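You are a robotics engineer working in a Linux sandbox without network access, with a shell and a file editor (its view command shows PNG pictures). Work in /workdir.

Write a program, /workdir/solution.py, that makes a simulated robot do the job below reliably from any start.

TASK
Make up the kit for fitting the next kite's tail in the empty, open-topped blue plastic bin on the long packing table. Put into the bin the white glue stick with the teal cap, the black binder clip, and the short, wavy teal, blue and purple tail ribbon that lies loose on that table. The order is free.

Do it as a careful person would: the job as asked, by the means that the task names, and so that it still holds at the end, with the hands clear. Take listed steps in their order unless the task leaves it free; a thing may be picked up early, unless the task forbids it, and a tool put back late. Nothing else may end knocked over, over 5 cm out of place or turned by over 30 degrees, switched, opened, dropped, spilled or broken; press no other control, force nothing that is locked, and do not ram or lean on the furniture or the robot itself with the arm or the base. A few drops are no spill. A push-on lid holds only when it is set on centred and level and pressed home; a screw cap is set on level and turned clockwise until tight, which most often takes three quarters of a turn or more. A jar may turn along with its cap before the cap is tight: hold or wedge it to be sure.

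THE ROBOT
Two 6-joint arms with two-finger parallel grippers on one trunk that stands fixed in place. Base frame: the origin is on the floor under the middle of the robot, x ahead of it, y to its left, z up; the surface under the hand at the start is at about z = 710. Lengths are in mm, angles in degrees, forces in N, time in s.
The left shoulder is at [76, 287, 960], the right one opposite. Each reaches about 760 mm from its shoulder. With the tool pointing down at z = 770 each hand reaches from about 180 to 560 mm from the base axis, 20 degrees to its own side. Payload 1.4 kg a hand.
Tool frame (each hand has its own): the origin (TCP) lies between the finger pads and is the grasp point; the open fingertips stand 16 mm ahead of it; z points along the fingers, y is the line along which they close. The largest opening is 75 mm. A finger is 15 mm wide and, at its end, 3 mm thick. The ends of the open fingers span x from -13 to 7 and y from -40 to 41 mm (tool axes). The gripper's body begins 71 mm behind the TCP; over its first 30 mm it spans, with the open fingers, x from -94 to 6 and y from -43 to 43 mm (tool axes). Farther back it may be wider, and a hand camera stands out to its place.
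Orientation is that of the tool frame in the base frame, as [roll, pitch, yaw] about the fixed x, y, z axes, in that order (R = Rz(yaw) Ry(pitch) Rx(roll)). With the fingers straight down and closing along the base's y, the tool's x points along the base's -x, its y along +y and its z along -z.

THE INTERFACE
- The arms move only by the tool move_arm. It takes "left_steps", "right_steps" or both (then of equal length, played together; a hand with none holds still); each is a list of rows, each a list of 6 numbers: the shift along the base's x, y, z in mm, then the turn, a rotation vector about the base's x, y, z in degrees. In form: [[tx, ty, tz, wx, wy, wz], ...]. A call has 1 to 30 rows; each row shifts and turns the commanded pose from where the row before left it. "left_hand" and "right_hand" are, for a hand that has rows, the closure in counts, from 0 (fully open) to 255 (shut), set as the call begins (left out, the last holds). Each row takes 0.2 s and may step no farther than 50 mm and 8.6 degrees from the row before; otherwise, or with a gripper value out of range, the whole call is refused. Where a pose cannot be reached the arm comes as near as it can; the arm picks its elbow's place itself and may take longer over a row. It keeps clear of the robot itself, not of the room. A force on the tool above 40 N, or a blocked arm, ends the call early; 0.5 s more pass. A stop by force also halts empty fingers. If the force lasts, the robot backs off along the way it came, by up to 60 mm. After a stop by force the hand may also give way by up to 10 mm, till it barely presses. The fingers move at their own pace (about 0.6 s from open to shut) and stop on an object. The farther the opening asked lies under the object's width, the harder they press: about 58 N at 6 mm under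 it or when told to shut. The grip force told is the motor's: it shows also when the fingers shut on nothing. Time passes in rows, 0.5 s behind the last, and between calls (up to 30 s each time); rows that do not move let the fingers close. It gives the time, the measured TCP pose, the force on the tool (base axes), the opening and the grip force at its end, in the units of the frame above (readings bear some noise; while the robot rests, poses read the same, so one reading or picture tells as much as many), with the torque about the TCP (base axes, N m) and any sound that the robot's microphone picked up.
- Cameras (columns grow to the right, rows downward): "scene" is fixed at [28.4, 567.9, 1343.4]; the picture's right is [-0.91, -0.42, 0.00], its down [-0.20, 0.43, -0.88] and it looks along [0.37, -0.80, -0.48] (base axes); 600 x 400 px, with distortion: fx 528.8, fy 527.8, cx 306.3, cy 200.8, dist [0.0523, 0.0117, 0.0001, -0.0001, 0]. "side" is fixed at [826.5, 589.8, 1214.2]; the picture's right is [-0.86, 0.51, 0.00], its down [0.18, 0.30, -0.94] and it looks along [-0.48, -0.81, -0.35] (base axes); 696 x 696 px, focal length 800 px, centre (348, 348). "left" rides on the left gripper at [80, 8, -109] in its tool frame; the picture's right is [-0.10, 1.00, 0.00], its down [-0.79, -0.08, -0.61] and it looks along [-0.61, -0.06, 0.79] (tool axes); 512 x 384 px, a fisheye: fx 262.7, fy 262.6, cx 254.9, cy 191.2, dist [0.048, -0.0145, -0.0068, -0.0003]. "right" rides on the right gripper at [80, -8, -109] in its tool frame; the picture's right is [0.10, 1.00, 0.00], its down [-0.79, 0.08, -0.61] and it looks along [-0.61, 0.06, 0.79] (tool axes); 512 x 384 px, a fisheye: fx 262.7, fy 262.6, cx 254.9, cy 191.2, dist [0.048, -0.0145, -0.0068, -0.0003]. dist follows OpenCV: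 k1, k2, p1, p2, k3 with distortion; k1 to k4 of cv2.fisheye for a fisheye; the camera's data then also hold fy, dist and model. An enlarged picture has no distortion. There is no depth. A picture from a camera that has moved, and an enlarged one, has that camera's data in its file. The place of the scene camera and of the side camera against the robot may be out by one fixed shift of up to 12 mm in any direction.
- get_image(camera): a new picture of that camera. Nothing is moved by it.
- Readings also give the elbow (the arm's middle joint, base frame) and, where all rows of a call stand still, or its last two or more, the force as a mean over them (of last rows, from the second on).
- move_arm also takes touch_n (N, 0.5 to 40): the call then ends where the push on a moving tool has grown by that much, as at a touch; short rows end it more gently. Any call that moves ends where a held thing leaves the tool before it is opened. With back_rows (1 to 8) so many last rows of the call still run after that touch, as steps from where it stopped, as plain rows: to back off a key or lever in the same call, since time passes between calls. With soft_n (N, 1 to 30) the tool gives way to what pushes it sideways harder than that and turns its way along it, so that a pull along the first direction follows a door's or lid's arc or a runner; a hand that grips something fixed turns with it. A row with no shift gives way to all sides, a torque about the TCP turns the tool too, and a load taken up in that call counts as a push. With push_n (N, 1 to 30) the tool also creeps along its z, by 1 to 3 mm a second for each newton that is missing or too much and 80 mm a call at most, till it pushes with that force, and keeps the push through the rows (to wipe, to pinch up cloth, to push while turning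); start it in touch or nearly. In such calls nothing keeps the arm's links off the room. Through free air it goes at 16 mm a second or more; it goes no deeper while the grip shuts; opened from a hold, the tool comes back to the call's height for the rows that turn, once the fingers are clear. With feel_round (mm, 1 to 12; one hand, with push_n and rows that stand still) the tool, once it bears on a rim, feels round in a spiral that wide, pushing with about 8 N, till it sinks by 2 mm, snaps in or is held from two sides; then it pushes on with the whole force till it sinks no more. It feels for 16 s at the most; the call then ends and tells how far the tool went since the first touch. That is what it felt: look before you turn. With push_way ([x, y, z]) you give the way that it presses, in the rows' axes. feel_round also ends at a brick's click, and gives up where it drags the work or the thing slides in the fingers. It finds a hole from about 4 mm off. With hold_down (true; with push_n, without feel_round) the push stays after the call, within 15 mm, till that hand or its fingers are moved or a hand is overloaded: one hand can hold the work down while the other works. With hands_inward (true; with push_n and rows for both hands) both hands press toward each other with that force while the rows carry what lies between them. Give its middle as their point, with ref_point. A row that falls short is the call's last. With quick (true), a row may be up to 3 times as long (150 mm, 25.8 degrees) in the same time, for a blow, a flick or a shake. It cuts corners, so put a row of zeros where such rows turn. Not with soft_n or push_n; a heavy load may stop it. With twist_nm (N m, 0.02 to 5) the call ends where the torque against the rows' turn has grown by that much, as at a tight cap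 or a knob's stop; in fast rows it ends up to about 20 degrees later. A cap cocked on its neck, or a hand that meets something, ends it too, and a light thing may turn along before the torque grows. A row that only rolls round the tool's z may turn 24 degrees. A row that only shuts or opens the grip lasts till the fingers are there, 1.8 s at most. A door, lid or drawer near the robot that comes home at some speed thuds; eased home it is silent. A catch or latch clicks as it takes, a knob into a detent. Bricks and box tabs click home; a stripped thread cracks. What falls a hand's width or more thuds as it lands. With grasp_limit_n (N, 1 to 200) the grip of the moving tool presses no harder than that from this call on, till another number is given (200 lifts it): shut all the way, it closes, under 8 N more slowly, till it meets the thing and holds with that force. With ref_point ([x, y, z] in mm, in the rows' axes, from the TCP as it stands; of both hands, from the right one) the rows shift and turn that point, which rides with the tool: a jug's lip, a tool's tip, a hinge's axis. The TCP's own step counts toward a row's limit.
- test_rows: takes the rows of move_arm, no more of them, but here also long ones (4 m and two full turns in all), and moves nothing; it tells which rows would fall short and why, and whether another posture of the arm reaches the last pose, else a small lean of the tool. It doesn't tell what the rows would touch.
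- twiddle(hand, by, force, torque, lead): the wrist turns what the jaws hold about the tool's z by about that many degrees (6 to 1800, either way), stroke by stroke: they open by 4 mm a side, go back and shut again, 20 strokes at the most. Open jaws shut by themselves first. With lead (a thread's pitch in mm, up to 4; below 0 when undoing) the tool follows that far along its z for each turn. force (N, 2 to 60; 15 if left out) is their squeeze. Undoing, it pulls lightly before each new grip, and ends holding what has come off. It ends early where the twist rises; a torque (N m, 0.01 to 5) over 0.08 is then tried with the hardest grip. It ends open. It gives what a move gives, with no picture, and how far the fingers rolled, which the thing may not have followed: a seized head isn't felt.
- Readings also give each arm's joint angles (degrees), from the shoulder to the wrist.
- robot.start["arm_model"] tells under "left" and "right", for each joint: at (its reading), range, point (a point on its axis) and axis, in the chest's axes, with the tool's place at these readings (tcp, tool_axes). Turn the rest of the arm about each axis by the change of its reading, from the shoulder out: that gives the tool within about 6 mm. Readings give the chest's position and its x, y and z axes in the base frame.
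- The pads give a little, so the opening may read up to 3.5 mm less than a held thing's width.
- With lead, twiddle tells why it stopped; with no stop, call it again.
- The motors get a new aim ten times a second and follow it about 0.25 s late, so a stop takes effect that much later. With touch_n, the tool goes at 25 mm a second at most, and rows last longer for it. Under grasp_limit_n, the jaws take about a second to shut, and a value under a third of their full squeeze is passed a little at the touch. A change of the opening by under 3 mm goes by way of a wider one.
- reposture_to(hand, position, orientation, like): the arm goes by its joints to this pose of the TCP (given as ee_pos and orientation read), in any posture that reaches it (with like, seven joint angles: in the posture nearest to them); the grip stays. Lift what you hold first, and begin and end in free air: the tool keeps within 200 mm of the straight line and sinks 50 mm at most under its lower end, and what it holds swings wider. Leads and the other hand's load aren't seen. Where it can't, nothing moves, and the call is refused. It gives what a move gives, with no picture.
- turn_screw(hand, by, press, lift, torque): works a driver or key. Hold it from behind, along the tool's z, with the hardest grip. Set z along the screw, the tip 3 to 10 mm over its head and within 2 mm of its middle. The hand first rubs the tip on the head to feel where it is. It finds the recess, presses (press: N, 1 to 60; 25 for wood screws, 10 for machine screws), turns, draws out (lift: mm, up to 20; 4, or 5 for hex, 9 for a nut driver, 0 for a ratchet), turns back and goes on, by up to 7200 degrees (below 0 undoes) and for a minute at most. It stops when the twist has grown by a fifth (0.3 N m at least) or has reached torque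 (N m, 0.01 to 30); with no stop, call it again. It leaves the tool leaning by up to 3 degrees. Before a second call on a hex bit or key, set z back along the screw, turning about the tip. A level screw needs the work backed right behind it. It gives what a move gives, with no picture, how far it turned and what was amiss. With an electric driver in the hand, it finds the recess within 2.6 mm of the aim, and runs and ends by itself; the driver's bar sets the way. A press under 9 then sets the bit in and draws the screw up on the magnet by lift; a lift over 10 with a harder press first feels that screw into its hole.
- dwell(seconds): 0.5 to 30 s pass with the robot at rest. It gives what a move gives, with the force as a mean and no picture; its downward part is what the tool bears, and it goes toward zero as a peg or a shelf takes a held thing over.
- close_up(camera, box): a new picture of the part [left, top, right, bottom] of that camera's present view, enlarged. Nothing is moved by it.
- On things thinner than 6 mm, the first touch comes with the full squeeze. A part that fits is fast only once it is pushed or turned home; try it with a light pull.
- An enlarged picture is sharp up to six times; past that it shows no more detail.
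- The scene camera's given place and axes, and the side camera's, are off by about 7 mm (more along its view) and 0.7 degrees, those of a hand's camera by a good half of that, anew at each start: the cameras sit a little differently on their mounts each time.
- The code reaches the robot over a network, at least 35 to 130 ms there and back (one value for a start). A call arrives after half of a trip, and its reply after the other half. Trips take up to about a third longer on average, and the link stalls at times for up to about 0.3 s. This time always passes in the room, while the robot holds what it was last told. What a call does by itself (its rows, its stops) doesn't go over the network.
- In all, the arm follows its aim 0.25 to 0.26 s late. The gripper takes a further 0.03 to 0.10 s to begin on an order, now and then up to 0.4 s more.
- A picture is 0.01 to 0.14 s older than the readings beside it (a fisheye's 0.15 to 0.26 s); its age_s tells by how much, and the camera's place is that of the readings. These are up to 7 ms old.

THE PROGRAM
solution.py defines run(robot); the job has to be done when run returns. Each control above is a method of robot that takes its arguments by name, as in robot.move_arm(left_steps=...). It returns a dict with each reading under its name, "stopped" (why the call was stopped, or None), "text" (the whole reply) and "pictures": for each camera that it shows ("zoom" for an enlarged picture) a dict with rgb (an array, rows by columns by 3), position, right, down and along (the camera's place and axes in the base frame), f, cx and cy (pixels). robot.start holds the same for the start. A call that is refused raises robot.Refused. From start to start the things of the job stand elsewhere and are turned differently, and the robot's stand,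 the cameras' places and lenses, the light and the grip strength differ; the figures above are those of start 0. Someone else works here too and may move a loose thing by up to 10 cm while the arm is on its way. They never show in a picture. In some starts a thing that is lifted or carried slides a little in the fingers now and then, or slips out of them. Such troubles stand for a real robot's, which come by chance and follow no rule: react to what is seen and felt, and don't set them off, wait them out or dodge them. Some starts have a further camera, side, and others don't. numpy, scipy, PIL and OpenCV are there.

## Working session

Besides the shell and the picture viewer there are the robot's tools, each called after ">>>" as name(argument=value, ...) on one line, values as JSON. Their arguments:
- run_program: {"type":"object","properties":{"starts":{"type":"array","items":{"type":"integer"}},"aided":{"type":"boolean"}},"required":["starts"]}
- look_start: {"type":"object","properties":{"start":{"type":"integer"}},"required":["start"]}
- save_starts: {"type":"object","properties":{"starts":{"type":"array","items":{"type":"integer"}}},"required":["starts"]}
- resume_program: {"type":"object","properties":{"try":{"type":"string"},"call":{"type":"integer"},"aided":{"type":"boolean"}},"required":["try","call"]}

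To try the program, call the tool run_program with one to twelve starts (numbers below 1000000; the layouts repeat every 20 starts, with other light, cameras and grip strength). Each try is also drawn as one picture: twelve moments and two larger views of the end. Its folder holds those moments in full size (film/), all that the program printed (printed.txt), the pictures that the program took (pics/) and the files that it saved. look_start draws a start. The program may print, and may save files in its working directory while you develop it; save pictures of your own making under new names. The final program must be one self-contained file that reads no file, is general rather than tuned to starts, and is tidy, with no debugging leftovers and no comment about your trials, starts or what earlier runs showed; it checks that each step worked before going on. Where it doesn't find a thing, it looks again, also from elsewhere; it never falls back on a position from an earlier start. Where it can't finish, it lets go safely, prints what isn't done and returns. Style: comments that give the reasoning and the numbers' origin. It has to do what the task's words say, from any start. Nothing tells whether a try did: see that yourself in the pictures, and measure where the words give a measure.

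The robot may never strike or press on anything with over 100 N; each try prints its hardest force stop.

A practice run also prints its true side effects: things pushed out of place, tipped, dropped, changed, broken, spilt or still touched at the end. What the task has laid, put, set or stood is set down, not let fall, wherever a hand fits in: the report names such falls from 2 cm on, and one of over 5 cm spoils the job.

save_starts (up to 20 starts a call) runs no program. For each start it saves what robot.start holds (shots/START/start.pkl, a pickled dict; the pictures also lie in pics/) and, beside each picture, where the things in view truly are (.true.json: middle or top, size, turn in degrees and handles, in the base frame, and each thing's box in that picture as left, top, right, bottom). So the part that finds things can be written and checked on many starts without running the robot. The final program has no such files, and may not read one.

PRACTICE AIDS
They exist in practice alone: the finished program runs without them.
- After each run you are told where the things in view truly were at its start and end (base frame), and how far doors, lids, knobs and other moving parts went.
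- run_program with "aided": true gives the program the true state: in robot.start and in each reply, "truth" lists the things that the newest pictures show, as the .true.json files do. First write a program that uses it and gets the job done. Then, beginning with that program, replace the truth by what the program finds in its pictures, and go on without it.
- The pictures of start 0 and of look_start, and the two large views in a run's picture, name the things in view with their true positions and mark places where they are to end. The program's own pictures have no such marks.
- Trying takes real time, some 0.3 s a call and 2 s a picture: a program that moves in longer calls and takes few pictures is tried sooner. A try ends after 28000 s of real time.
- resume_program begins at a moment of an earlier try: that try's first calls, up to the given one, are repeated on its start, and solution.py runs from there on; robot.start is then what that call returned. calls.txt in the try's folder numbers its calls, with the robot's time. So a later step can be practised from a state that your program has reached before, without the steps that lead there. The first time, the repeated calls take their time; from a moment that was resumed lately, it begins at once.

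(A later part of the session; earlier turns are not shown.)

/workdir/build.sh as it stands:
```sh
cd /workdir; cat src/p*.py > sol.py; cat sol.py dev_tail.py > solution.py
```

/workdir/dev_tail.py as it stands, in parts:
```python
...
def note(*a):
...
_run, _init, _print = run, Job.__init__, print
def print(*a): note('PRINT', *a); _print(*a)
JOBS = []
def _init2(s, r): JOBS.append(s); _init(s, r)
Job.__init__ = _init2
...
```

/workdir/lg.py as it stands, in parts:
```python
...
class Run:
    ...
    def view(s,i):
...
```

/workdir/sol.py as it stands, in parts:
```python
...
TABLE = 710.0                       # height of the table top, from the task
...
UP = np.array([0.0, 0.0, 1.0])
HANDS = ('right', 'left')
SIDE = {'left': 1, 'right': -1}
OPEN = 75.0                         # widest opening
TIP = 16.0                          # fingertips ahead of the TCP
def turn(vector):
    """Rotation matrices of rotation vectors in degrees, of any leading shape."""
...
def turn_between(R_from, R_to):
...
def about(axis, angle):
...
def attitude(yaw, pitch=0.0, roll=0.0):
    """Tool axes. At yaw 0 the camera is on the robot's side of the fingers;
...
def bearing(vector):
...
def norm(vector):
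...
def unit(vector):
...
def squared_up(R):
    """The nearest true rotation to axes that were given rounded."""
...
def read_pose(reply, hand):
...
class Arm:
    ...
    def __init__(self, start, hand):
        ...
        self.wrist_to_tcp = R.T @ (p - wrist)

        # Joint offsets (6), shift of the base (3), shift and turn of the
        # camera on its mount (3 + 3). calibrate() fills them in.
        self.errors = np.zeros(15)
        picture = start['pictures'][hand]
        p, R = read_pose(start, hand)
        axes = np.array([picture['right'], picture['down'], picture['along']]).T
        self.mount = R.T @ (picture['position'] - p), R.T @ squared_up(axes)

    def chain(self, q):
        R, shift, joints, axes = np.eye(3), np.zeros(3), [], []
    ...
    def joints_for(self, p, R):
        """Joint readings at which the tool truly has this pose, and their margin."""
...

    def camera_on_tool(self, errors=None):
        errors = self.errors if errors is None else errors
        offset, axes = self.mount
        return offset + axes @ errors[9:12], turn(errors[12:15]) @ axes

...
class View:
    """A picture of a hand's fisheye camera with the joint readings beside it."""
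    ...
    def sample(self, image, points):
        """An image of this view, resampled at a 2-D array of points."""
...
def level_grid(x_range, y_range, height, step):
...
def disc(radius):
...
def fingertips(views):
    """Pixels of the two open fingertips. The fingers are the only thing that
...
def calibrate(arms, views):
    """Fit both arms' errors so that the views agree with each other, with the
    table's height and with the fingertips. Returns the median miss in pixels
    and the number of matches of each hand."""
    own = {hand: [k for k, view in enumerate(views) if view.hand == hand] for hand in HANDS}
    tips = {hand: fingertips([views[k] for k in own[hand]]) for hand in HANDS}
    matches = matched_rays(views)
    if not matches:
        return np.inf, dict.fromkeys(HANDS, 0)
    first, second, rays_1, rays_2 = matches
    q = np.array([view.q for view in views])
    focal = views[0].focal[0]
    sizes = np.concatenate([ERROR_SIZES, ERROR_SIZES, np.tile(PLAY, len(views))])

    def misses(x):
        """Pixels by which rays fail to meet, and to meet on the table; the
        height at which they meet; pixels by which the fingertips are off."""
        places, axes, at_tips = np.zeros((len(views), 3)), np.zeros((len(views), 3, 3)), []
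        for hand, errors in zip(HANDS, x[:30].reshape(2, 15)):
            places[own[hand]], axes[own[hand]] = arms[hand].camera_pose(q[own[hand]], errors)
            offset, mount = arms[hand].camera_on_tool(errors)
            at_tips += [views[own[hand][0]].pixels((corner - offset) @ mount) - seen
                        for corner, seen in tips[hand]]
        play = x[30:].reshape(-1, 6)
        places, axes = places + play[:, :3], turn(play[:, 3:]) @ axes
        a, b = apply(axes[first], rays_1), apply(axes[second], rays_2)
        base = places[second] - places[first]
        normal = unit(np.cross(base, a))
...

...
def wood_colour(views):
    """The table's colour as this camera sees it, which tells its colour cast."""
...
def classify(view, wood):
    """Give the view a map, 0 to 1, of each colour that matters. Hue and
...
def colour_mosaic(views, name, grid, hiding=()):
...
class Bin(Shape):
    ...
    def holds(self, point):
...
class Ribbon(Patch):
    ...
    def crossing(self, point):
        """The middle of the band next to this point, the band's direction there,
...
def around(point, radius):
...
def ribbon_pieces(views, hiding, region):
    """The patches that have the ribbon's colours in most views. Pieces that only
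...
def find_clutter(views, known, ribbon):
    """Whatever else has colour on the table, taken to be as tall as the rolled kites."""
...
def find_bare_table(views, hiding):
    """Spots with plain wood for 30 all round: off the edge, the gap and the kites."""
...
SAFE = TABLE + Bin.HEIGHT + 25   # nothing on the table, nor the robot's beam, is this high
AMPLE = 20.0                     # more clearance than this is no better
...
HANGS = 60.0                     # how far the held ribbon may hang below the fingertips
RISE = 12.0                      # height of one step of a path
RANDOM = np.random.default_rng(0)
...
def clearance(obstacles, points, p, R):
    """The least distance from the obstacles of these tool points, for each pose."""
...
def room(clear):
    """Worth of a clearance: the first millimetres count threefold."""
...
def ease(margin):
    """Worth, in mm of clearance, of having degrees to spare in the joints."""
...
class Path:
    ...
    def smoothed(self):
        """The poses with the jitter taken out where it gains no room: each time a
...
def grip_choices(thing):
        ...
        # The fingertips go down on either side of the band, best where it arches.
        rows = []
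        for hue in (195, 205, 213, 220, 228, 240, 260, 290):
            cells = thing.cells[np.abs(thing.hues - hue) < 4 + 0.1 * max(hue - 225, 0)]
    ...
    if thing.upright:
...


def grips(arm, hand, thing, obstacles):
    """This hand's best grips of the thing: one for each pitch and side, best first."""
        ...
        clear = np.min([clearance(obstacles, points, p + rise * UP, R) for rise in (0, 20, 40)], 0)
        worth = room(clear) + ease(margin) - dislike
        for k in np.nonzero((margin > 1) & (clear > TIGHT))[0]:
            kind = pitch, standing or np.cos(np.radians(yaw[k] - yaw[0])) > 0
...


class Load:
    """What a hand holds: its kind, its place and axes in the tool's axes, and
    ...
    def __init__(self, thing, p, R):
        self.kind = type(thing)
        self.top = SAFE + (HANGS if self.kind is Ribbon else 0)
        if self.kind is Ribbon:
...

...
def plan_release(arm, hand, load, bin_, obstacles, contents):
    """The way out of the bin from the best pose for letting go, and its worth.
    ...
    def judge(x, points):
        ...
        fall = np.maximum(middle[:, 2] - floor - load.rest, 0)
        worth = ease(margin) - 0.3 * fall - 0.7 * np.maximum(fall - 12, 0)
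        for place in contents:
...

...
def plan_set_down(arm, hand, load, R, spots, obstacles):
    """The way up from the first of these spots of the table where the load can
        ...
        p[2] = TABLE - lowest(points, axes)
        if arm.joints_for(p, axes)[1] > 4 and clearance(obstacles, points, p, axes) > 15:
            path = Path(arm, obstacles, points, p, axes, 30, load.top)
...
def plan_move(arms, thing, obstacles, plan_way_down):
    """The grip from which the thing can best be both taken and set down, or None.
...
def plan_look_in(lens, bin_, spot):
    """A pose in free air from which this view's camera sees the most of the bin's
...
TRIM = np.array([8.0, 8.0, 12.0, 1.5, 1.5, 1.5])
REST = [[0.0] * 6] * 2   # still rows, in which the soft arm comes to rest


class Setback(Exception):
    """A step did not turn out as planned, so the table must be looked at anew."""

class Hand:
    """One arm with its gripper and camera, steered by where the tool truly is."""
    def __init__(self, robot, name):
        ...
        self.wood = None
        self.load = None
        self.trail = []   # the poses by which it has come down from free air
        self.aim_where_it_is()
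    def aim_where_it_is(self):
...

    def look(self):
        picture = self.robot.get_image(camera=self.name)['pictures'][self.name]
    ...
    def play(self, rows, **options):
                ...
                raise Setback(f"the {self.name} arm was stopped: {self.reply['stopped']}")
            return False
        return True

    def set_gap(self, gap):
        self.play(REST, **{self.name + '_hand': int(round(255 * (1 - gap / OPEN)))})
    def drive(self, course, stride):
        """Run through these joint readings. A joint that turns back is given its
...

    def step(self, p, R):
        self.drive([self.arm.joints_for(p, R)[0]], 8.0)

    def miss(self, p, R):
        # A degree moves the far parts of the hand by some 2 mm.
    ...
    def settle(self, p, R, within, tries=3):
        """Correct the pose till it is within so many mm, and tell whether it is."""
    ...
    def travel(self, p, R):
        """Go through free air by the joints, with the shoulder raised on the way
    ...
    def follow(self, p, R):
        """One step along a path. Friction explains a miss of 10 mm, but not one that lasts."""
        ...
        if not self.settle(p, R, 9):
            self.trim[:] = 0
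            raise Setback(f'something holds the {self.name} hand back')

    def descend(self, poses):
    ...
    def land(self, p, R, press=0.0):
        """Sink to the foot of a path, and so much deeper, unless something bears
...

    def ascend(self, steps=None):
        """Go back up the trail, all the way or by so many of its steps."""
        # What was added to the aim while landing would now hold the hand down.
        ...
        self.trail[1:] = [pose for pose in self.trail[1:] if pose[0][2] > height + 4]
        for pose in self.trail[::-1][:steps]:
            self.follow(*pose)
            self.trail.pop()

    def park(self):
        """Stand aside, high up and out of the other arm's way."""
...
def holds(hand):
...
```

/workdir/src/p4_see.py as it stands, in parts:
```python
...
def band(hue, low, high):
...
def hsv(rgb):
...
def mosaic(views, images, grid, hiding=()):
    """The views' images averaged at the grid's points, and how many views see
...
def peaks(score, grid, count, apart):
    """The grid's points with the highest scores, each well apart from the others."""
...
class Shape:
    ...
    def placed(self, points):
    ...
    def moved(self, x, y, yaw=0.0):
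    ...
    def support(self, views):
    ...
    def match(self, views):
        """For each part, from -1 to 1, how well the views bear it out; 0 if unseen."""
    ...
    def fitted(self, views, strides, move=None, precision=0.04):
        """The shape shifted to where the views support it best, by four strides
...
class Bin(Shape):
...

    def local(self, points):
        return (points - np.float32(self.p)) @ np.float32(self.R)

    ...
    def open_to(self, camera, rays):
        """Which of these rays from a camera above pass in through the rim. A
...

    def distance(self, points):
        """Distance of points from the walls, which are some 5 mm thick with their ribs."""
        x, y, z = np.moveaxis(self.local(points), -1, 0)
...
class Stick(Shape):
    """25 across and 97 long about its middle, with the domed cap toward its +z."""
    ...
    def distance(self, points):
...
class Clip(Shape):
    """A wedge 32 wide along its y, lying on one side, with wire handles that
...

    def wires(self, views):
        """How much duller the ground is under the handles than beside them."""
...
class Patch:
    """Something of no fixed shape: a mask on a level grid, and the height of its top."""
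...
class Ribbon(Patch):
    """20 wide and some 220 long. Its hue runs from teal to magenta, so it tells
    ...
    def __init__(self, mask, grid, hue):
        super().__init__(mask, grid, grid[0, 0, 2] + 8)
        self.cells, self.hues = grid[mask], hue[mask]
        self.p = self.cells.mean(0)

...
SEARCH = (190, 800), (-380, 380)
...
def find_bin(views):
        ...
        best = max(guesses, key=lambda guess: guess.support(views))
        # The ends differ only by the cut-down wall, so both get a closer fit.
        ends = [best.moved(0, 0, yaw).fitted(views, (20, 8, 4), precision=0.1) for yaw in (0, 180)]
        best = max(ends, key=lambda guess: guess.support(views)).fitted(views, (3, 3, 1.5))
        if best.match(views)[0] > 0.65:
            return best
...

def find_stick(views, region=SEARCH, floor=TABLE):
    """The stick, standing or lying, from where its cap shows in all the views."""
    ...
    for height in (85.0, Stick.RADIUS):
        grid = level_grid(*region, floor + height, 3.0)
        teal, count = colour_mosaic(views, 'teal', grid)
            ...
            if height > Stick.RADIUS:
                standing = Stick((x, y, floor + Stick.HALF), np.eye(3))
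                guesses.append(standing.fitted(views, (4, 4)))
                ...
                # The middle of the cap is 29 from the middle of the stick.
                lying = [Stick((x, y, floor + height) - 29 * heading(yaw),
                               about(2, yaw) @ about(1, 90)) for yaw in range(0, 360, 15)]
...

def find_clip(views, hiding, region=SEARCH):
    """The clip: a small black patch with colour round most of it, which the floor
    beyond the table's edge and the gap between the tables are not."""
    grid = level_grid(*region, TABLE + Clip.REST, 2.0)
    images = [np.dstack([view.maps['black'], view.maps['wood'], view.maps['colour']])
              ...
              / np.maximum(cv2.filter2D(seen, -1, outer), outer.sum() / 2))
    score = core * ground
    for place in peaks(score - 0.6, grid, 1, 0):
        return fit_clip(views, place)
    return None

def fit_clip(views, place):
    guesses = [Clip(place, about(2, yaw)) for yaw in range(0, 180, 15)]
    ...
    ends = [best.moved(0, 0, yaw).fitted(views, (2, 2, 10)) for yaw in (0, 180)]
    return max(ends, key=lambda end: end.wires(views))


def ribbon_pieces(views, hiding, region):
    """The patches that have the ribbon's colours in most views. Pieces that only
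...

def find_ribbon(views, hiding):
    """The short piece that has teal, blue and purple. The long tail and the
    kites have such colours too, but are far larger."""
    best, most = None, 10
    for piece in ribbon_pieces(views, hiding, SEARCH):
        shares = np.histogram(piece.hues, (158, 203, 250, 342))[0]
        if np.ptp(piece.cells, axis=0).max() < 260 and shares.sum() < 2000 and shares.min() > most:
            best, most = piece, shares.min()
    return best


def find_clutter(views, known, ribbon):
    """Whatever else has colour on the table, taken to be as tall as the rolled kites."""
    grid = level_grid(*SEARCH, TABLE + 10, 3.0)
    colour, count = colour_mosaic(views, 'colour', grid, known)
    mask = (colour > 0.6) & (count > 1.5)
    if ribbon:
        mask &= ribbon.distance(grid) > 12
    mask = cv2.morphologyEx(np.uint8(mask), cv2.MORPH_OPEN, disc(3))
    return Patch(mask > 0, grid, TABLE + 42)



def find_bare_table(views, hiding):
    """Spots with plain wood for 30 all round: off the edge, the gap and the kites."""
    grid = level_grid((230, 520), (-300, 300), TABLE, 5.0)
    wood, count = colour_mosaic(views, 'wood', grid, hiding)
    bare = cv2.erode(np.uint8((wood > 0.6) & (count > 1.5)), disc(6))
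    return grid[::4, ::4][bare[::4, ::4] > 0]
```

```bash
cd /workdir; python3 - <<'E'
import re
p='src/p4_see.py'; s=open(p).read()
old=s[s.index("    def wires(self, views):"):s.index("    def distance(self, points):\n        local = np.abs((points - self.p) @ self.R - (17")]
new='''    def wires(self, views, hiding):
        """How much more two thin lines show where the handles would be than beside them."""
        grid = self.placed(level_grid((16, 38), (-20, 20.1), -2, 1.0))
        greys = [np.log(view.balanced[..., :2].sum(-1) + 20) for view in views]
        lines = [np.abs(grey - cv2.medianBlur(grey, 5)) for grey in greys]
        across = np.median(mosaic(views, lines, grid, hiding)[0], axis=0)
        beside = np.median(np.append(across[:8], across[-8:]))
        return min(across[11:19].max(), across[22:30].max()) - beside

'''
s=s.replace(old,new)
s=s.replace("return fit_clip(views, place)","return fit_clip(views, hiding, place)").replace("def fit_clip(views, place):","def fit_clip(views, hiding, place):").replace("end.wires(views))","end.wires(views, hiding))")
open(p,'w').write(s)
E
sh build.sh; cat > t28.py <<'E'
from lg import *
from data import seen
D=pickle.load(open('clips.pkl','rb'))
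def score(views,hiding):
    grid = level_grid(*SEARCH, TABLE + Clip.REST, 2.0)
    images = [np.dstack([view.maps['black'], view.maps['wood'], view.maps['colour']]) for view in views]
    colours, count = mosaic(views, images, grid, hiding)
    black, wood, colour = cv2.split(colours)
    seen = np.float32(count > 0.5)
    inner, outer = np.float32(disc(4)), np.float32(disc(16)) - np.pad(disc(12), 4)
    core = cv2.filter2D(black * np.minimum(count / min(2, len(views)), 1), -1, inner / inner.sum())
    ground = (cv2.filter2D((wood + 0.15 * colour) * seen, -1, outer) / np.maximum(cv2.filter2D(seen, -1, outer), outer.sum() / 2))
    return core*ground,grid,count
for tag in list(D)[int(sys.argv[1])::2]:
    views=seen(int(tag))[1] if '_' not in tag else [r.view(i) for r in [Run(tag)] for i in range(1,13)]
    b,s=Bin(*D[tag][0]),Stick(*D[tag][1]); sc,grid,cnt=score(views,[b,s]); out=[]
    for p in peaks(sc-0.3,grid,3,50):
        k=np.unravel_index(norm(grid-p).argmin(),sc.shape); c=fit_clip(views,[b,s],p)
        out.append('%.2f (%d,%d) n%.0f m%.2f w%.1f'%(sc[k],p[0],p[1],cnt[k],c.match(views)[0],100*c.wires(views,[b,s])))
    print(tag,' | '.join(out),flush=True)
E
OMP_NUM_THREADS=1 python3 t28.py 0 >o1.txt 2>&1 & OMP_NUM_THREADS=1 python3 t28.py 1 > o2.txt 2>&1; wait; cat o1.txt o2.txt
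```

```text
100 0.93 (306,-74) n8 m0.67 w11.9 | 0.54 (678,88) n5 m-0.31 w0.1 | 0.46 (534,-92) n4 m0.06 w0.1
102 0.95 (246,-30) n7 m0.39 w5.6 | 0.58 (622,80) n5 m-0.26 w0.3 | 0.40 (574,-90) n3 m-0.65 w0.4
104 0.79 (346,-48) n12 m0.80 w2.1
106 0.99 (300,-58) n10 m0.65 w3.5 | 0.51 (634,58) n5 m-0.32 w0.1 | 0.34 (212,-74) n7 m0.82 w0.3
108 0.99 (318,-74) n9 m0.82 w6.3 | 0.41 (798,-134) n2 m-0.73 w0.0 | 0.39 (652,-132) n3 m-0.72 w0.0
110 0.99 (358,-42) n12 m0.74 w10.8
112 0.89 (434,-92) n11 m0.75 w6.3 | 0.52 (678,82) n6 m-0.28 w0.6
114 0.95 (278,-112) n8 m0.52 w2.6 | 0.43 (648,64) n5 m-0.41 w0.3 | 0.32 (232,-66) n7 m0.75 w0.3
116 0.99 (264,-132) n7 m0.81 w8.0 | 0.36 (216,62) n7 m0.48 w1.5 | 0.34 (216,-60) n7 m0.87 w0.2
118 0.97 (356,8) n12 m0.75 w4.0
011_start0 0.93 (308,-74) n6 m0.70 w2.6 | 0.57 (682,90) n4 m-0.28 w0.4
011_start2 0.96 (246,-30) n5 m0.51 w4.9 | 0.44 (624,80) n4 m-0.34 w0.1 | 0.38 (574,-90) n3 m-0.72 w0.0
011_start4 0.74 (340,-54) n10 m0.77 w4.8 | 0.45 (684,-102) n3 m-0.60 w0.2 | 0.37 (644,-156) n3 m-0.25 w0.6
012_start22 0.95 (244,-32) n5 m0.51 w6.1 | 0.58 (624,80) n5 m-0.26 w0.2
012_start28 0.99 (322,-78) n7 m0.83 w5.4 | 0.35 (478,-94) n11 m-0.08 w0.0 | 0.31 (480,8) n7 m0.04 w0.0
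012_start35 0.97 (496,-124) n10 m0.81 w3.1 | 0.43 (726,20) n7 m-0.30 w0.4 | 0.34 (312,-126) n8 m0.70 w0.1
101 0.87 (406,-148) n13 m0.61 w5.2 | 0.33 (278,38) n7 m0.58 w-0.3
103 0.99 (366,-14) n12 m0.74 w4.2 | 0.44 (678,126) n3 m-0.60 w0.2
105 0.97 (342,8) n12 m0.75 w2.4 | 0.52 (676,130) n4 m-0.42 w0.3
107 0.94 (406,-144) n11 m0.76 w2.6 | 0.39 (688,30) n7 m-0.33 w0.3 | 0.31 (274,-148) n7 m0.70 w0.0
109 0.97 (338,2) n12 m0.69 w8.8 | 0.31 (680,142) n4 m-0.52 w0.0
111 0.85 (368,-90) n13 m0.67 w8.3
113 0.98 (380,-48) n13 m0.79 w4.0
115 0.97 (498,-122) n11 m0.65 w2.5 | 0.68 (728,24) n7 m-0.23 w0.3 | 0.38 (652,-182) n2 m-0.61 w1.7
117 0.91 (460,-112) n11 m0.61 w3.0 | 0.41 (740,34) n6 m-0.26 w0.0 | 0.33 (324,-198) n8 m0.66 w0.3
119 0.98 (400,-40) n13 m0.79 w4.9 | 0.40 (676,120) n4 m-0.57 w-0.8
011_start1 0.84 (406,-146) n9 m0.53 w3.3
011_start3 0.99 (364,-4) n10 m0.71 w3.8 | 0.40 (758,180) n2 m-0.64 w-0.0 | 0.33 (678,126) n2 m-0.73 w0.0
011_start5 0.98 (338,10) n10 m0.81 w1.9 | 0.42 (672,134) n3 m-0.55 w0.2 | 0.39 (724,178) n2 m-0.66 w2.1
012_start24 0.80 (342,-58) n10 m0.77 w6.1 | 0.63 (698,-106) n3 m-0.45 w0.1 | 0.46 (648,-106) n3 m-0.50 w0.1
012_start32 0.88 (438,-94) n10 m0.67 w4.4 | 0.48 (676,80) n5 m-0.31 w0.0 | 0.33 (264,-134) n6 m0.81 w0.0
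012_start38 0.94 (346,10) n10 m0.76 w2.6
```

```bash
cd /workdir; cat > t29.py <<'E'
from lg import *
from data import seen
D=pickle.load(open('clips.pkl','rb'))
tags=list(D)[int(sys.argv[1])::2]+[['011_start1:27','011_start1:51'],['011_start4:44','011_start4:65']][int(sys.argv[1])]
for tag in tags:
    a=int(tag.split(':')[1]) if ':' in tag else 1; tag=tag.split(':')[0]
    views=seen(int(tag))[1] if '_' not in tag else [r.view(i) for r in [Run(tag)] for i in range(a,a+12)]
    b,s=Bin(*D[tag][0]),Stick(*D[tag][1]); P=ribbon_pieces(views,[b,s],SEARCH); out=[]
    wood,cnt=colour_mosaic(views,'wood',P[0].grid,[b,s])
    for p in P:
        ring=(p.field>6)&(p.field<16)&(cnt>0.5); w=wood[ring].mean(); sh=np.histogram(p.hues,(158,203,250,290,342))[0]
        if w>0.3: out.append('(%d,%d) e%d w%.2f %s'%(p.p[0],p.p[1],np.ptp(p.cells,axis=0).max(),w,sh))
    print(tag,a,len(P),' | '.join(out),flush=True)
E
OMP_NUM_THREADS=1 python3 t29.py 0 >o1.txt 2>&1 & OMP_NUM_THREADS=1 python3 t29.py 1 > o2.txt 2>&1; wait; cat o1.txt o2.txt | tr -s ' '
```

```text
100 1 8 (447,337) e370 w0.32 [ 220 1992 616 715] | (415,46) e154 w0.99 [204 391 150 227]
102 1 4 (395,334) e376 w0.32 [ 315 2121 653 745] | (355,40) e154 w0.99 [206 374 146 231]
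104 1 3 (472,30) e154 w0.99 [246 361 136 212]
106 1 4 (368,29) e154 w0.99 [221 353 145 220]
108 1 4 (427,32) e154 w0.98 [229 366 139 228]
110 1 7 (359,356) e296 w0.41 [ 0 870 605 709] | (373,80) e154 w0.99 [213 363 144 218]
112 1 4 (452,335) e370 w0.31 [ 281 2054 635 670] | (413,42) e154 w0.99 [223 377 153 223]
114 1 4 (384,32) e152 w0.99 [225 367 148 218]
116 1 4 (366,-3) e152 w0.99 [224 386 147 221]
118 1 4 (465,352) e372 w0.36 [ 148 1618 652 651] | (427,69) e152 w0.98 [229 378 129 215]
011_start0 1 4 (444,337) e366 w0.32 [ 135 1809 634 657] | (417,47) e152 w0.99 [211 384 153 215]
011_start2 1 5 (397,335) e366 w0.31 [ 262 2067 621 649] | (356,41) e156 w0.99 [227 372 154 227]
011_start4 1 5 (466,30) e152 w0.99 [230 360 131 220]
012_start22 1 6 (354,39) e152 w0.99 [205 388 157 224]
012_start28 1 4 (428,31) e152 w0.99 [237 365 141 227]
012_start35 1 4 (466,-13) e154 w0.99 [234 376 144 214]
011_start1 27 4 (354,-166) e34 w0.81 [ 7 91 0 0] | (386,-122) e56 w0.95 [ 0 0 18 276]
011_start1 51 4 (353,-166) e36 w0.81 [11 96 0 0] | (386,-123) e56 w0.95 [ 0 0 17 276]
101 1 3 (434,-25) e154 w0.99 [219 369 143 234]
103 1 6 (352,357) e144 w0.55 [ 0 110 530 681] | (417,89) e154 w0.96 [214 381 140 207]
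105 1 5 (362,360) e232 w0.38 [ 0 260 483 636] | (412,91) e152 w0.98 [197 395 145 215]
107 1 5 (426,-9) e154 w0.98 [223 354 148 235]
109 1 5 (351,362) e202 w0.46 [ 0 127 404 619] | (420,99) e152 w0.97 [217 387 140 217]
111 1 5 (366,34) e152 w0.99 [223 367 142 227] | (731,-194) e44 w0.33 [ 0 0 0 89]
113 1 5 (472,28) e156 w0.98 [242 363 137 214]
115 1 4 (465,-12) e154 w0.99 [199 402 148 226]
117 1 3 (477,-4) e152 w0.99 [242 367 140 220]
119 1 7 (356,354) e140 w0.53 [ 0 93 537 716] | (418,85) e152 w0.94 [207 370 136 217]
011_start1 1 3 (435,-24) e154 w0.99 [234 373 150 233]
011_start3 1 5 (352,356) e138 w0.54 [ 0 87 505 687] | (417,89) e152 w0.98 [223 374 142 221]
011_start5 1 5 (340,359) e136 w0.51 [ 0 81 443 615] | (409,93) e154 w0.99 [223 362 149 220]
012_start24 1 5 (415,296) e134 w0.50 [ 0 81 592 679] | (470,28) e154 w0.99 [248 356 144 227]
012_start32 1 5 (351,311) e138 w0.51 [ 0 117 603 646] | (413,42) e152 w0.98 [225 360 150 222]
012_start38 1 6 (459,352) e362 w0.37 [ 112 1501 622 663] | (425,69) e154 w0.99 [224 384 145 215]
011_start4 44 5 (580,-104) e158 w0.94 [140 294 105 235]
011_start4 65 5 (581,-104) e158 w0.96 [151 286 102 240]
```

```bash
cd /workdir; cp -r src src_bak1; python3 - <<'E'
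def edit(p,*pairs):
    s=open(p).read()
    for a,b in pairs:
        if isinstance(a,tuple):
            i=s.index(a[0]); j=s.index(a[1],i) if a[1] else len(s); s=s[:i]+b+s[j:]
        else:
            assert s.count(a)==1,(p,a,s.count(a)); s=s.replace(a,b)
    open(p,'w').write(s)
open('ed.py','w').write('''def edit(p,*pairs):
    s=open(p).read()
    for a,b in pairs:
        if isinstance(a,tuple):
            i=s.index(a[0]); j=s.index(a[1],i) if a[1] else len(s); s=s[:i]+b+s[j:]
        else:
            assert s.count(a)==1,(p,a,s.count(a)); s=s.replace(a,b)
    open(p,'w').write(s)
''')
edit('src/p4_see.py',
("    def local(self, points):\n",'''    def either_way(self, views):
        """The closest fit with the cut-down wall at whichever end the views favour."""
        ends = [self.moved(0, 0, yaw).fitted(views, (20, 8, 4), precision=0.1) for yaw in (0, 180)]
        return max(ends, key=lambda end: end.support(views)).fitted(views, (3, 3, 1.5))

    def local(self, points):
'''),
(("        # The ends differ only by the cut-down wall","        if best.match(views)[0] > 0.65"),""),
("def find_stick(views, region=SEARCH, floor=TABLE):","def find_stick(views):"),
("level_grid(*region, floor + height, 3.0)","level_grid(*SEARCH, TABLE + height, 3.0)"),
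("Stick((x, y, floor + Stick.HALF)","Stick((x, y, TABLE + Stick.HALF)"),
("Stick((x, y, floor + height)","Stick((x, y, TABLE + height)"),
("def find_clip(views, hiding, region=SEARCH):","def find_clip(views, hiding):"),
("level_grid(*region, TABLE + Clip.REST, 2.0)","level_grid(*SEARCH, TABLE + Clip.REST, 2.0)"),
(("    score = core * ground\n","def ribbon_pieces"),'''    # The clip scores over 0.7. Shadows may score over 0.5, but don't have its shape.
    for place in peaks(core * ground - 0.5, grid, 3, 40):
        guesses = [Clip(place, about(2, yaw)) for yaw in range(0, 180, 15)]
        best = max(guesses, key=lambda guess: guess.support(views))
        ends = [best.moved(0, 0, yaw).fitted(views, (2, 2, 10)) for yaw in (0, 180)]
        best = max(ends, key=lambda end: end.wires(views, hiding))
        if best.match(views)[0] > 0.2:
            return best
    return None


'''),
("        self.cells, self.hues = grid[mask], hue[mask]\n","        self.hue, self.cells, self.hues = hue, grid[mask], hue[mask]\n"),
(("def find_ribbon(views, hiding):","def find_clutter"),'''def find_ribbon(views, hiding):
    """The short piece that has teal, blue and purple: the long tail and the kites
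    have such colours too, but are far larger. Fallen on its edge, it shows only
    in parts, which are told from bits of the kites by the wood all round them."""
    pieces = [piece for piece in ribbon_pieces(views, hiding, SEARCH)
              if np.ptp(piece.cells, axis=0).max() < 260 and len(piece.cells) < 2000]
    if not pieces:
        return None
    wood, count = colour_mosaic(views, 'wood', pieces[0].grid, hiding)

    def shares(piece):
        return np.histogram(piece.hues, (158, 203, 250, 290, 342))[0]

    def lies_alone(piece):
        border = (piece.field > 6) & (piece.field < 16) & (count > 0.5)
        return wood[border].sum() > 0.7 * border.sum()

    pieces = [piece for piece in pieces if shares(piece).min() > 10 or lies_alone(piece)]
    # Only its ends, teal and magenta, are unlike the dark blue tape dispenser.
    ends = [shares(piece)[[0, 3]].sum() for piece in pieces]
    if max(ends, default=0) < 25:
        return None
    main = pieces[int(np.argmax(ends))]
    near = [piece.mask for piece in pieces if main.distance(piece.cells).min() < 60]
    return Ribbon(np.any(near, axis=0), main.grid, main.hue)


'''),
("    return Patch(mask > 0, grid, TABLE + 42)\n\n\n\n","    return Patch(mask > 0, grid, TABLE + 42)\n\n\n"),
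("    return grid[::4, ::4][bare[::4, ::4] > 0]\n",'''    return grid[::4, ::4][bare[::4, ::4] > 0]


INSIDE = level_grid((-110, 110), (-70, 70), 10.0, 2.0)   # over the floor, in the bin's axes


def signs_in_bin(views, bin_):
    """For each kind, the cells of INSIDE in which a view from above shows its
    colour. The floor has a saturation of 0.6; the clip is grey and no brighter
    than the floor, the ribbon has its magenta end, and the cap is pale and bright."""
    signs = {kind: np.zeros(INSIDE.shape[:2], bool) for kind in (Clip, Ribbon, Stick)}
    # The cap of a standing stick is to be looked for higher up.
    for view, rise in product(views, (0, 85)):
        grid = bin_.placed(INSIDE + rise * UP)
        seen = bin_.open_to(view.position, grid - view.position)
        seen &= view.sample(view.free, grid) > 0.5
        if seen.any():
            hue, saturation, value = hsv(view.sample(view.balanced, grid) + 2)
            value /= np.median(value[seen])
            signs[Stick] |= seen & (band(hue, 150, 192) > 0.5) & (saturation < 0.56) & (value > 1.15)
            if not rise:
                signs[Clip] |= seen & (saturation < 0.3) & (value < 1.3)
                signs[Ribbon] |= seen & (band(hue, 270, 345) > 0.5) & (saturation > 0.35)
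    return {kind: cv2.morphologyEx(np.uint8(mask), cv2.MORPH_OPEN, np.ones((2, 2))) > 0
            for kind, mask in signs.items()}
'''))
E
sh build.sh; cat > t30.py <<'E'
from lg import *
items=[('012_start24',[17,22,27]),('012_start28',[17,22,27]),('012_start35',[17,22,27]),('012_start32',[31,36,41]),('012_start38',[17,26,31]),('012_start22',[17,42])]
for tag,idx in items:
    r=Run(tag)
    print(tag,[{k.NAME[:4]:int(m.sum()*4) for k,m in signs_in_bin([r.view(i)],r.bin).items()} for i in idx])
for tag,a in (('011_start1',27),('011_start1',1),('011_start4',44),('012_start22',26),('012_start22',43)):
    r=Run(tag); views=[r.view(i) for i in range(a,a+12)]; b=find_bin(views).either_way(views); s=find_stick(views); hid=[t for t in (b,s) if t]
    x=find_ribbon(views,hid); c=find_clip(views,hid); print(tag,a,x and (x.p,len(x.cells)),c and c.p)
E
python3 t30.py
```

```text
012_start24 [{'bind': 1204, 'ribb': 0, 'glue': 0}, {'bind': 952, 'ribb': 984, 'glue': 0}, {'bind': 948, 'ribb': 916, 'glue': 1320}]
012_start28 [{'bind': 808, 'ribb': 0, 'glue': 0}, {'bind': 780, 'ribb': 1272, 'glue': 0}, {'bind': 780, 'ribb': 1248, 'glue': 920}]
012_start35 [{'bind': 856, 'ribb': 0, 'glue': 0}, {'bind': 1084, 'ribb': 1116, 'glue': 0}, {'bind': 876, 'ribb': 1116, 'glue': 964}]
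012_start32 [{'bind': 1092, 'ribb': 0, 'glue': 0}, {'bind': 580, 'ribb': 1244, 'glue': 0}, {'bind': 724, 'ribb': 1176, 'glue': 900}]
012_start38 [{'bind': 0, 'ribb': 324, 'glue': 0}, {'bind': 776, 'ribb': 200, 'glue': 0}, {'bind': 868, 'ribb': 300, 'glue': 1016}]
012_start22 [{'bind': 4, 'ribb': 1004, 'glue': 0}, {'bind': 696, 'ribb': 1016, 'glue': 936}]
011_start1 27 (array([ 378.5, -133.8,  714. ]), 392) None
011_start1 1 (array([435.4, -24.1, 714. ]), 990) [ 411.7 -150.1  717. ]
011_start4 44 (array([ 580.7, -104.2,  714. ]), 772) None
012_start22 26 None None
012_start22 43 None None
```

```bash
cd /workdir; python3 - <<'E'
from ed import edit
edit('src/p1_geometry.py',
("        self.mount = R.T @ (picture['position'] - p), R.T @ squared_up(axes)\n",
"        self.mount = R.T @ (picture['position'] - p), R.T @ squared_up(axes)\n        self.mishaps = []   # tool poses at which taking or setting down went wrong\n"),
("    def camera_on_tool(self, errors=None):",'''    def dislike(self, p, R):
        """Up to 10 for each mishap within some 25 mm and 20 degrees of these poses."""
        return sum(10 * np.exp(-(norm(p - there) / 25) ** 2 - 4 * ((R - axes) ** 2).sum((-1, -2)))
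                   for there, axes in self.mishaps)

    def camera_on_tool(self, errors=None):'''))
edit('src/p3_calib.py',
('''table's height and with the fingertips. Returns the median miss in pixels
    and the number of matches of each hand."""''','''table's height and with the fingertips. Tells whether that worked."""'''),
("        return np.inf, dict.fromkeys(HANDS, 0)\n","        return False\n"),
(("    for hand, errors in zip(HANDS, x[:30].reshape(2, 15)):\n        arms[hand].errors = errors",None),
'''    # A sound fit rests on hundreds of matches a hand and misses by a third of a pixel.
    counts = [np.isin([first, second], own[hand]).any(0).sum() for hand in HANDS]
    note('calibration', np.median(np.abs(misses(x)[0])), *counts)
    if min(counts) < 120 or np.median(np.abs(misses(x)[0])) > 1:
        return False
    for hand, errors in zip(HANDS, x[:30].reshape(2, 15)):
        arms[hand].errors = errors
    for view in views:
        view.place()
    return True
'''))
edit('src/p5_plan.py',
("RISE = 12.0 ","SLIDES = 25.0                    # how far the clip or the stick may slide down in them\nRISE = 12.0 "),
("        worth = room(clear) + ease(margin) - dislike\n","        worth = room(clear) + ease(margin) - dislike - arm.dislike(p, R)\n"),
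("self.top = SAFE + (HANGS if self.kind is Ribbon else 0)","self.top = SAFE + (HANGS if self.kind is Ribbon else SLIDES)"),
("worth = ease(margin) - 0.3 * fall - 0.7 * np.maximum(fall - 12, 0)","worth = ease(margin) - arm.dislike(p, R) - 0.3 * fall - 0.7 * np.maximum(fall - 12, 0)"),
("        if arm.joints_for(p, axes)[1] > 4 and clearance(obstacles, points, p, axes) > 15:",
 "        if (arm.joints_for(p, axes)[1] > 4 and arm.dislike(p, axes) < 1\n                and clearance(obstacles, points, p, axes) > 15):"))
edit('src/p6_motion.py',
("        self.load = None\n","        self.grip = self.load = None\n"),
(("    def look(self):","    def set_gap"),'''    def holds(self):
        low, high = HELD[self.load.kind]
        return low < self.gap < high

    def look(self):
        picture = self.robot.get_image(camera=self.name)['pictures'][self.name]
        view = View(self.arm, self.name, picture, self.reply)
        if self.wood is not None:
            classify(view, self.wood)
        return view

    def play(self, rows, **options):
        """Send rows, and tell whether all were run."""
        try:
            self.reply = self.robot.move_arm(**{self.name + '_steps': rows}, **options)
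        except self.robot.Refused as refusal:
            self.goal = self.joints
            raise Setback(f'a move was refused: {refusal}') from refusal
        for row in rows:
            self.aim = self.aim[0] + row[:3], turn(row[3:]) @ self.aim[1]
        # A call that ends early leaves the robot aiming at where it has got to.
        astray = norm(read_pose(self.reply, self.name)[0] - self.aim[0]) > 50
        if self.reply['stopped'] or 'out of reach' in self.reply['text'] or astray:
            self.aim_where_it_is()
            if self.reply['stopped']:
                raise Setback(f"the {self.name} arm was stopped: {self.reply['stopped']}")
            return False
        return True

'''),
(("        rows = []\n        for k, pose","    def step(self"),'''        rows, last = [], self.aim
        for k, pose in enumerate(zip(places, axes), 1):
            shift, swing = pose[0] - last[0], turn_between(last[1], pose[1])
            if norm(shift) > stride or norm(swing) > 5 or k == len(places):
                parts = int(max(norm(shift) / 48, norm(swing) / 8.4)) + 1
                rows += [(np.append(shift, swing) / parts).tolist()] * parts
                last = pose
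                if len(rows) >= 26 or k == len(places):
                    if not self.play(rows + REST):
                        return
                    rows = []

'''),
("    def miss(self, p, R):",'''    def give_in(self):
        """Stop pressing on whatever holds the hand back."""
        self.goal, self.trim = self.joints, np.zeros(6)
        self.drive([self.goal], 8.0)

    def miss(self, p, R):'''),
("            self.trim[:] = 0\n","            self.give_in()\n"),
("    def ascend(self, steps=None):\n        \"\"\"Go back up the trail, all the way or by so many of its steps.\"\"\"","    def ascend(self):\n        \"\"\"Go back up the trail.\"\"\""),
("        for pose in self.trail[::-1][:steps]:\n            self.follow(*pose)\n            self.trail.pop()","        while self.trail:\n            self.follow(*self.trail.pop())"),
("REST = [[0.0] * 6] * 2   # still rows, in which the soft arm comes to rest\n",
"""REST = [[0.0] * 6] * 2   # still rows, in which the soft arm comes to rest
# What the opening reads on each thing: its width, less up to 3.5 that the pads
# give. The ribbon reads 1.5 and empty fingers 0, give or take 0.25.
HELD = {Clip: (8, 42), Ribbon: (0.7, 22), Stick: (18, 29)}
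"""))
E
cat > src/p7_job.py <<'E'


# ------------------------------------------------------------------- the job

# Where the right hand looks from (x, y, z, yaw, pitch, roll); the left mirrors it.
# Every joint differs between them, as the calibration needs, and the last two
# look along the table from its side, past the bin's walls.
LOOKOUTS = ((300, -130, 960, 0, 0, 0), (330, -50, 900, -45, 0, 0), (380, -20, 930, 0, 10, 0),
            (450, -10, 930, 25, 20, 0), (530, -20, 910, 90, 0, -30), (380, -30, 900, 90, 0, -10))
KIT = (Clip, Ribbon, Stick)
HOVER = 3      # steps above a path's foot from which the thing is looked at again
ROUNDS = 10    # how often the table is surveyed before giving up
# Pictures that show nothing of use make a fit fail with one of the last three.
TROUBLES = (Setback, ValueError, IndexError, cv2.error)


def lookouts(hand, elsewhere):
    """The hand's poses for a survey; if elsewhere, each drawn anew from round about."""
    mirror = -SIDE[hand.name]
    for lookout in LOOKOUTS:
        strays = RANDOM.uniform((-40, -80, 0, -30, -8, -8), (40, 50, 30, 30, 8, 8), (20, 6))
        x = (lookout + elsewhere * strays) * (1, mirror, 1, mirror, 1, mirror)
        p, R = x[:, :3], attitude(*x[:, 3:].T)
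        best = np.minimum(hand.arm.joints_for(p, R)[1], 5).argmax()
        yield p[best], R[best]


def seen_again(thing, view, grip, hiding):
    """By how much the grip must shift to meet the thing as this close view shows
    it, or None if the thing is not about there any more."""
    if isinstance(thing, Ribbon):
        spot = grip.p + TIP * grip.R[:, 2]
        colour, count = colour_mosaic([view], 'ribbon', thing.cells[None], hiding)
        pieces = ribbon_pieces([view], hiding, around(spot, 60))
        piece = min(pieces, key=lambda piece: piece.distance(spot), default=None)
        note('overlap', (colour @ count[0]) / count.sum(), count.mean())
        if piece is None or piece.distance(spot) > 15 or colour @ count[0] < 0.45 * count.sum():
            return None
        # Only the place across the band matters.
        across = grip.R[:, 1]
        return across * ((piece.crossing(spot)[0] - spot) @ across)
    seen = thing.fitted([view], (4, 4) if isinstance(thing, Stick) and thing.upright else (4, 4, 6))
    shift, ray = seen.p - thing.p, unit(thing.p - view.position)
    # The flatter the view, the less it tells of the distance along it.
    along = unit(ray * (1, 1, 0))
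    shift -= along * (shift @ along) * 0.25 / (0.25 + ray[2] ** 2)
    swing = norm(turn_between(thing.R, seen.R))
    note('refit', thing.match([view]), seen.match([view]), seen.p - thing.p, shift, swing, ray[2])
    return shift if seen.match([view]).min() > 0.2 and norm(shift) < 11 and swing < 18 else None


class Job:
    """What is known of the table, and the steps that pack the kit."""

    def __init__(self, robot):
        self.hands = {name: Hand(robot, name) for name in HANDS}
        self.arms = {name: hand.arm for name, hand in self.hands.items()}
        self.bin = self.clutter = self.bare = self.blemishes = None
        self.loose = {}     # for each kind on the table, the thing as it lies
        self.packed = {}    # for each kind in the bin, its place in the bin's own axes
        self.in_sight = {}  # the same for what the last look into the bin showed
        self.stick_moved = False
        self.fruitless = 0  # surveys after which there was nothing to be done

    def survey(self, elsewhere):
        views = []
        for hand in self.hands.values():
            for pose in lookouts(hand, elsewhere):
                hand.travel(*pose)
                views.append(hand.look())
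            hand.park()
        if any(hand.wood is None for hand in self.hands.values()):
            views += [hand.first_view for hand in self.hands.values()]
            if not calibrate(self.arms, views):
                raise Setback('the pictures do not agree well enough to steer by')
            for name, hand in self.hands.items():
                hand.wood = wood_colour([view for view in views if view.hand == name])
            for view in views:
                classify(view, self.hands[view.hand].wood)
        return views

    def look_in(self, hand, spot):
        hand.travel(*plan_look_in(hand.first_view, self.bin, spot))
        view = hand.look()
        hand.park()
        return view

    def read_contents(self, views):
        signs = signs_in_bin(views, self.bin)
        if self.blemishes is None:
            # What looks like the clip while the bin is still empty is not the clip.
            self.blemishes = cv2.dilate(np.uint8(signs[Clip]), disc(4)) > 0
        signs[Clip] &= ~self.blemishes
        # 30 cells are a fifth of the clip, or the ribbon's end seen nearly edge-on.
        self.in_sight = {kind: np.median(INSIDE[cells], axis=0)
                         for kind, cells in signs.items() if cells.sum() > 30}
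        note('in bin', *[(k.NAME[:4], int(c.sum())) for k, c in signs.items()])

    def take_stock(self, elsewhere):
        """Find the bin, what is in it, and what lies on the table."""
        views = self.survey(elsewhere)
        found = find_bin(views)
        if found is None:
            raise Setback('the bin is not in sight')
        # Only from above do the bin's two ends differ plainly.
        self.bin = found
        above = [self.look_in(hand, found.p) for hand in self.hands.values()]
        views += above
        self.bin = found.either_way(views)
        self.read_contents(above)

        stick = find_stick(views)
        hiding = [thing for thing in (self.bin, stick) if thing]
        things = {Clip: find_clip(views, hiding), Ribbon: find_ribbon(views, hiding), Stick: stick}
        self.clutter = find_clutter(views, hiding, things[Ribbon])
        self.bare = find_bare_table(views, hiding)
        self.loose = {}
        for kind, thing in things.items():
            certain = kind in self.packed and kind in self.in_sight
            if thing and not certain and not self.bin.holds(thing.p):
                self.loose[kind] = thing
                self.packed.pop(kind, None)
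            elif kind in self.in_sight:
                self.packed.setdefault(kind, self.in_sight[kind])
        note('stock', self.bin.p, bearing(self.bin.R[:, 0]), *[(k.NAME[:4], t.p.round().tolist(), k is not Ribbon and round(bearing(t.R[:, 0])), k is Stick and t.upright) for k, t in self.loose.items()])

    def obstacles(self, *left_out):
        things = [thing for kind, thing in self.loose.items() if kind not in left_out]
        return [self.bin, Beam, self.clutter] + things

    def way_into_bin(self, grip, load):
        obstacles = [self.bin, Beam]
        contents = {kind: self.bin.placed(place) for kind, place in self.packed.items()}
        if Stick in contents:
            obstacles.append(Stick(contents[Stick], np.eye(3)))
        elif Stick in self.loose and load.kind is not Stick:
            obstacles.append(self.loose[Stick])
        return plan_release(self.arms[grip.hand], grip.hand, load, self.bin, obstacles,
                            contents.values())

    def way_to_table(self, grip, load):
        """To the bare spot that is farthest from the other things, up to a hand's breadth."""
        others = [thing for kind, thing in self.loose.items() if kind is not load.kind]
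        apart = np.min([np.full(len(self.bare), 150.0), 60 + self.bin.distance(self.bare)]
                       + [thing.distance(self.bare) for thing in others], axis=0)
        spots = self.bare[np.argsort(0.05 * norm(self.bare - grip.p) - apart)]
        path = plan_set_down(self.arms[grip.hand], grip.hand, load, grip.R, spots[:40],
                             self.obstacles(load.kind))
        return path, AMPLE if path else -np.inf

    def stick_hinders(self, kind):
        """Whether this thing can be taken much better once the stick is gone."""
        if self.stick_moved or Stick not in self.loose:
            return False
        now, without = (
            max((grip.worth for hand, arm in self.arms.items()
                 for grip in grips(arm, hand, self.loose[kind], obstacles)), default=-99)
            for obstacles in (self.obstacles(kind), self.obstacles(kind, Stick)))
        note('worth', kind.NAME, now, without)
        return without > now + 9

    def moves(self):
        """What might be done next, best first: a kind, and the way it is to go."""
        flat = [kind for kind in (Clip, Ribbon) if kind in self.loose]
        hindered = []
        for kind in flat:
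            if self.stick_hinders(kind):
                hindered.append(kind)
            else:
                yield kind, self.way_into_bin
        if flat and Stick in self.loose and not self.stick_moved:
            yield Stick, self.way_to_table
        for kind in hindered:
            yield kind, self.way_into_bin
        # The stick waits for the others, unless they can't be had.
        if Stick in self.loose and (len(self.packed) == len(KIT) - 1 or self.fruitless >= 3):
            yield Stick, self.way_into_bin

    def pick_up(self, hand, thing, grip):
        kind, poses = type(thing), grip.way_up.smoothed()
        hand.set_gap(grip.gap)
        hand.travel(*poses[-1])
        # The pose counts as a mishap until the step has worked.
        hand.arm.mishaps.append(poses[0])
        hand.trail = poses[-1:]
        hand.descend(poses[HOVER:-1][::-1])
        shift = seen_again(thing, hand.look(), grip, [self.bin])
        if shift is None:
            raise Setback(f'the {kind.NAME} is no longer where it was')
        note('shift', shift)
        poses = [(p + shift, R) for p, R in poses[:HOVER]]
        hand.descend(poses[:0:-1])
        hand.settle(*poses[1], 3)
        hand.land(*poses[0], press=4 if kind is Ribbon else 0)
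        p, R = hand.pose
        hand.grip, hand.load = grip, Load(thing, p - shift, R)
        hand.set_gap(0)
        note('closed', hand.gap, hand.pose[0] - poses[0][0])
        if not hand.holds():
            hand.load = None
            hand.set_gap(grip.gap)
            raise Setback(f'the fingers missed the {kind.NAME}')
        hand.ascend()
        if not hand.holds():
            raise Setback(f'the {kind.NAME} has slipped')
        hand.arm.mishaps.pop()

    def put_down(self, hand, path, into_bin=False):
        """Set the load down at the foot of the path, and tell where it is."""
        load, poses = hand.load, path.smoothed()
        foot = poses[0][0][2]
        hand.travel(*poses[-1])
        hand.arm.mishaps.append(poses[0])
        if into_bin:
            # One view places the bin to within 8 mm.
            view = hand.look()
            seen = self.bin.fitted([view], (5, 5, 2))
            note('bin', self.bin.match([view]), seen.match([view]), seen.p - self.bin.p, norm(turn_between(self.bin.R, seen.R)), hand.gap)
            if norm(seen.p - self.bin.p) > 12 or seen.match([view])[0] < 0.45:
                raise Setback('the bin is no longer where it was')
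        hand.trail = poses[-1:]
        try:
            hand.descend(poses[-2:0:-1])
            hand.land(*poses[0], press=3 if load.standing else 0)
        except Setback:
            # A load that has slid in the fingers meets the ground early.
            if hand.pose[0][2] > foot + SLIDES + 10:
                raise
        note('down', hand.gap, hand.pose[0] - poses[0][0])
        if not hand.holds():
            raise Setback(f'the {load.kind.NAME} has slipped')
        if hand.pose[0][2] > foot + 4:
            hand.give_in()
        p, R = hand.pose
        hand.load = None
        hand.set_gap(load.release)
        hand.ascend()
        hand.set_gap(OPEN)
        hand.arm.mishaps.pop()
        return p + R @ load.p

    def make_next_move(self):
        for kind, way in self.moves():
            thing = self.loose[kind]
            grip = plan_move(self.arms, thing, self.obstacles(kind), way)
            if grip:
                break
        else:
            self.fruitless += 1
            raise Setback('what is left is not in sight, or no way was found to take it')
        hand, into_bin = self.hands[grip.hand], way == self.way_into_bin
        note('plan', kind.NAME, grip.hand, (grip.p, grip.R), grip.gap, grip.way_up.clear, into_bin, grip.way_down.poses[0], grip.way_down.clear)
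        self.pick_up(hand, thing, grip)
        place = self.put_down(hand, grip.way_down, into_bin)
        if not into_bin:
            # The close look before it is taken again tells whether it stands there.
            self.stick_moved = True
            self.loose[kind] = thing.moved(*(place - thing.p)[:2])
            hand.park()
            return
        del self.loose[kind]
        self.packed[kind] = self.bin.local(place)
        self.read_contents([self.look_in(hand, place)])
        note('packed', kind.NAME, place)
        if not self.packed.keys() <= self.in_sight.keys():
            raise Setback('not all that was packed shows in the bin')

    def clear_hands(self):
        """Park both hands, open. What one still holds goes back to where it came
        from or, if that has gone wrong, to a bare spot."""
        for hand in self.hands.values():
            hand.ascend()
            if hand.load:
                hand.set_gap(0)
            if hand.load and hand.holds():
                path = hand.grip.way_up
                if hand.arm.dislike(*path.poses[0]) > 5:
                    path = self.way_to_table(hand.grip, hand.load)[0] or path
                self.put_down(hand, path)
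            hand.load = None
            hand.set_gap(OPEN)
            hand.park()

    def report(self):
        for kind in KIT:
            if kind not in self.packed:
                print(f'Not done: the {kind.NAME} is not in the bin.')
            elif kind not in self.in_sight:
                print(f'Not sure: the {kind.NAME} was put in the bin, but does not show there.')
        if all(kind in self.packed and kind in self.in_sight for kind in KIT):
            print('Done: the binder clip, the ribbon and the glue stick are in the bin.')


def run(robot):
    job = Job(robot)
    # The last two rounds only let go of whatever is still held.
    for number in range(ROUNDS + 2):
        try:
            job.clear_hands()
            if number < ROUNDS:
                job.take_stock(elsewhere=number > 0)
                while len(job.packed) < len(KIT):
                    job.make_next_move()
            break
        except TROUBLES as trouble:
            print('Setback:', trouble)
    job.report()
E
python3 - <<'E'
from ed import edit
edit('/workdir/dev_tail.py',("def print(*a): note('PRINT', *a); _print(*a)","def print(*a):\n    note('PRINT', *a); _print(*a)\n    if len(a) > 1 and not isinstance(a[1], Setback): note(traceback.format_exc()); _print(traceback.format_exc())"))
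E
cat > build.sh <<'E'
cd /workdir; cat src/p*.py > dev.py; cat dev.py dev_tail.py > solution.py
grep -v '^ *note(' dev.py > sol.py
E
sh build.sh; python3 -m pyflakes sol.py 2>/dev/null; python3 -c "import sol, solution"; awk 'length>100' sol.py
```

```text
            signs[Stick] |= seen & (band(hue, 150, 192) > 0.5) & (saturation < 0.56) & (value > 1.15)
                rows += [(*point[:2], way + flip + skew, dislike + 0.15 * abs(skew) + 0.004 * skew ** 2)
        (*(thing.p + along * axis)[:2], bearing(axis) + flip + skew, 0.1 * abs(along) + 0.02 * skew ** 2)
```

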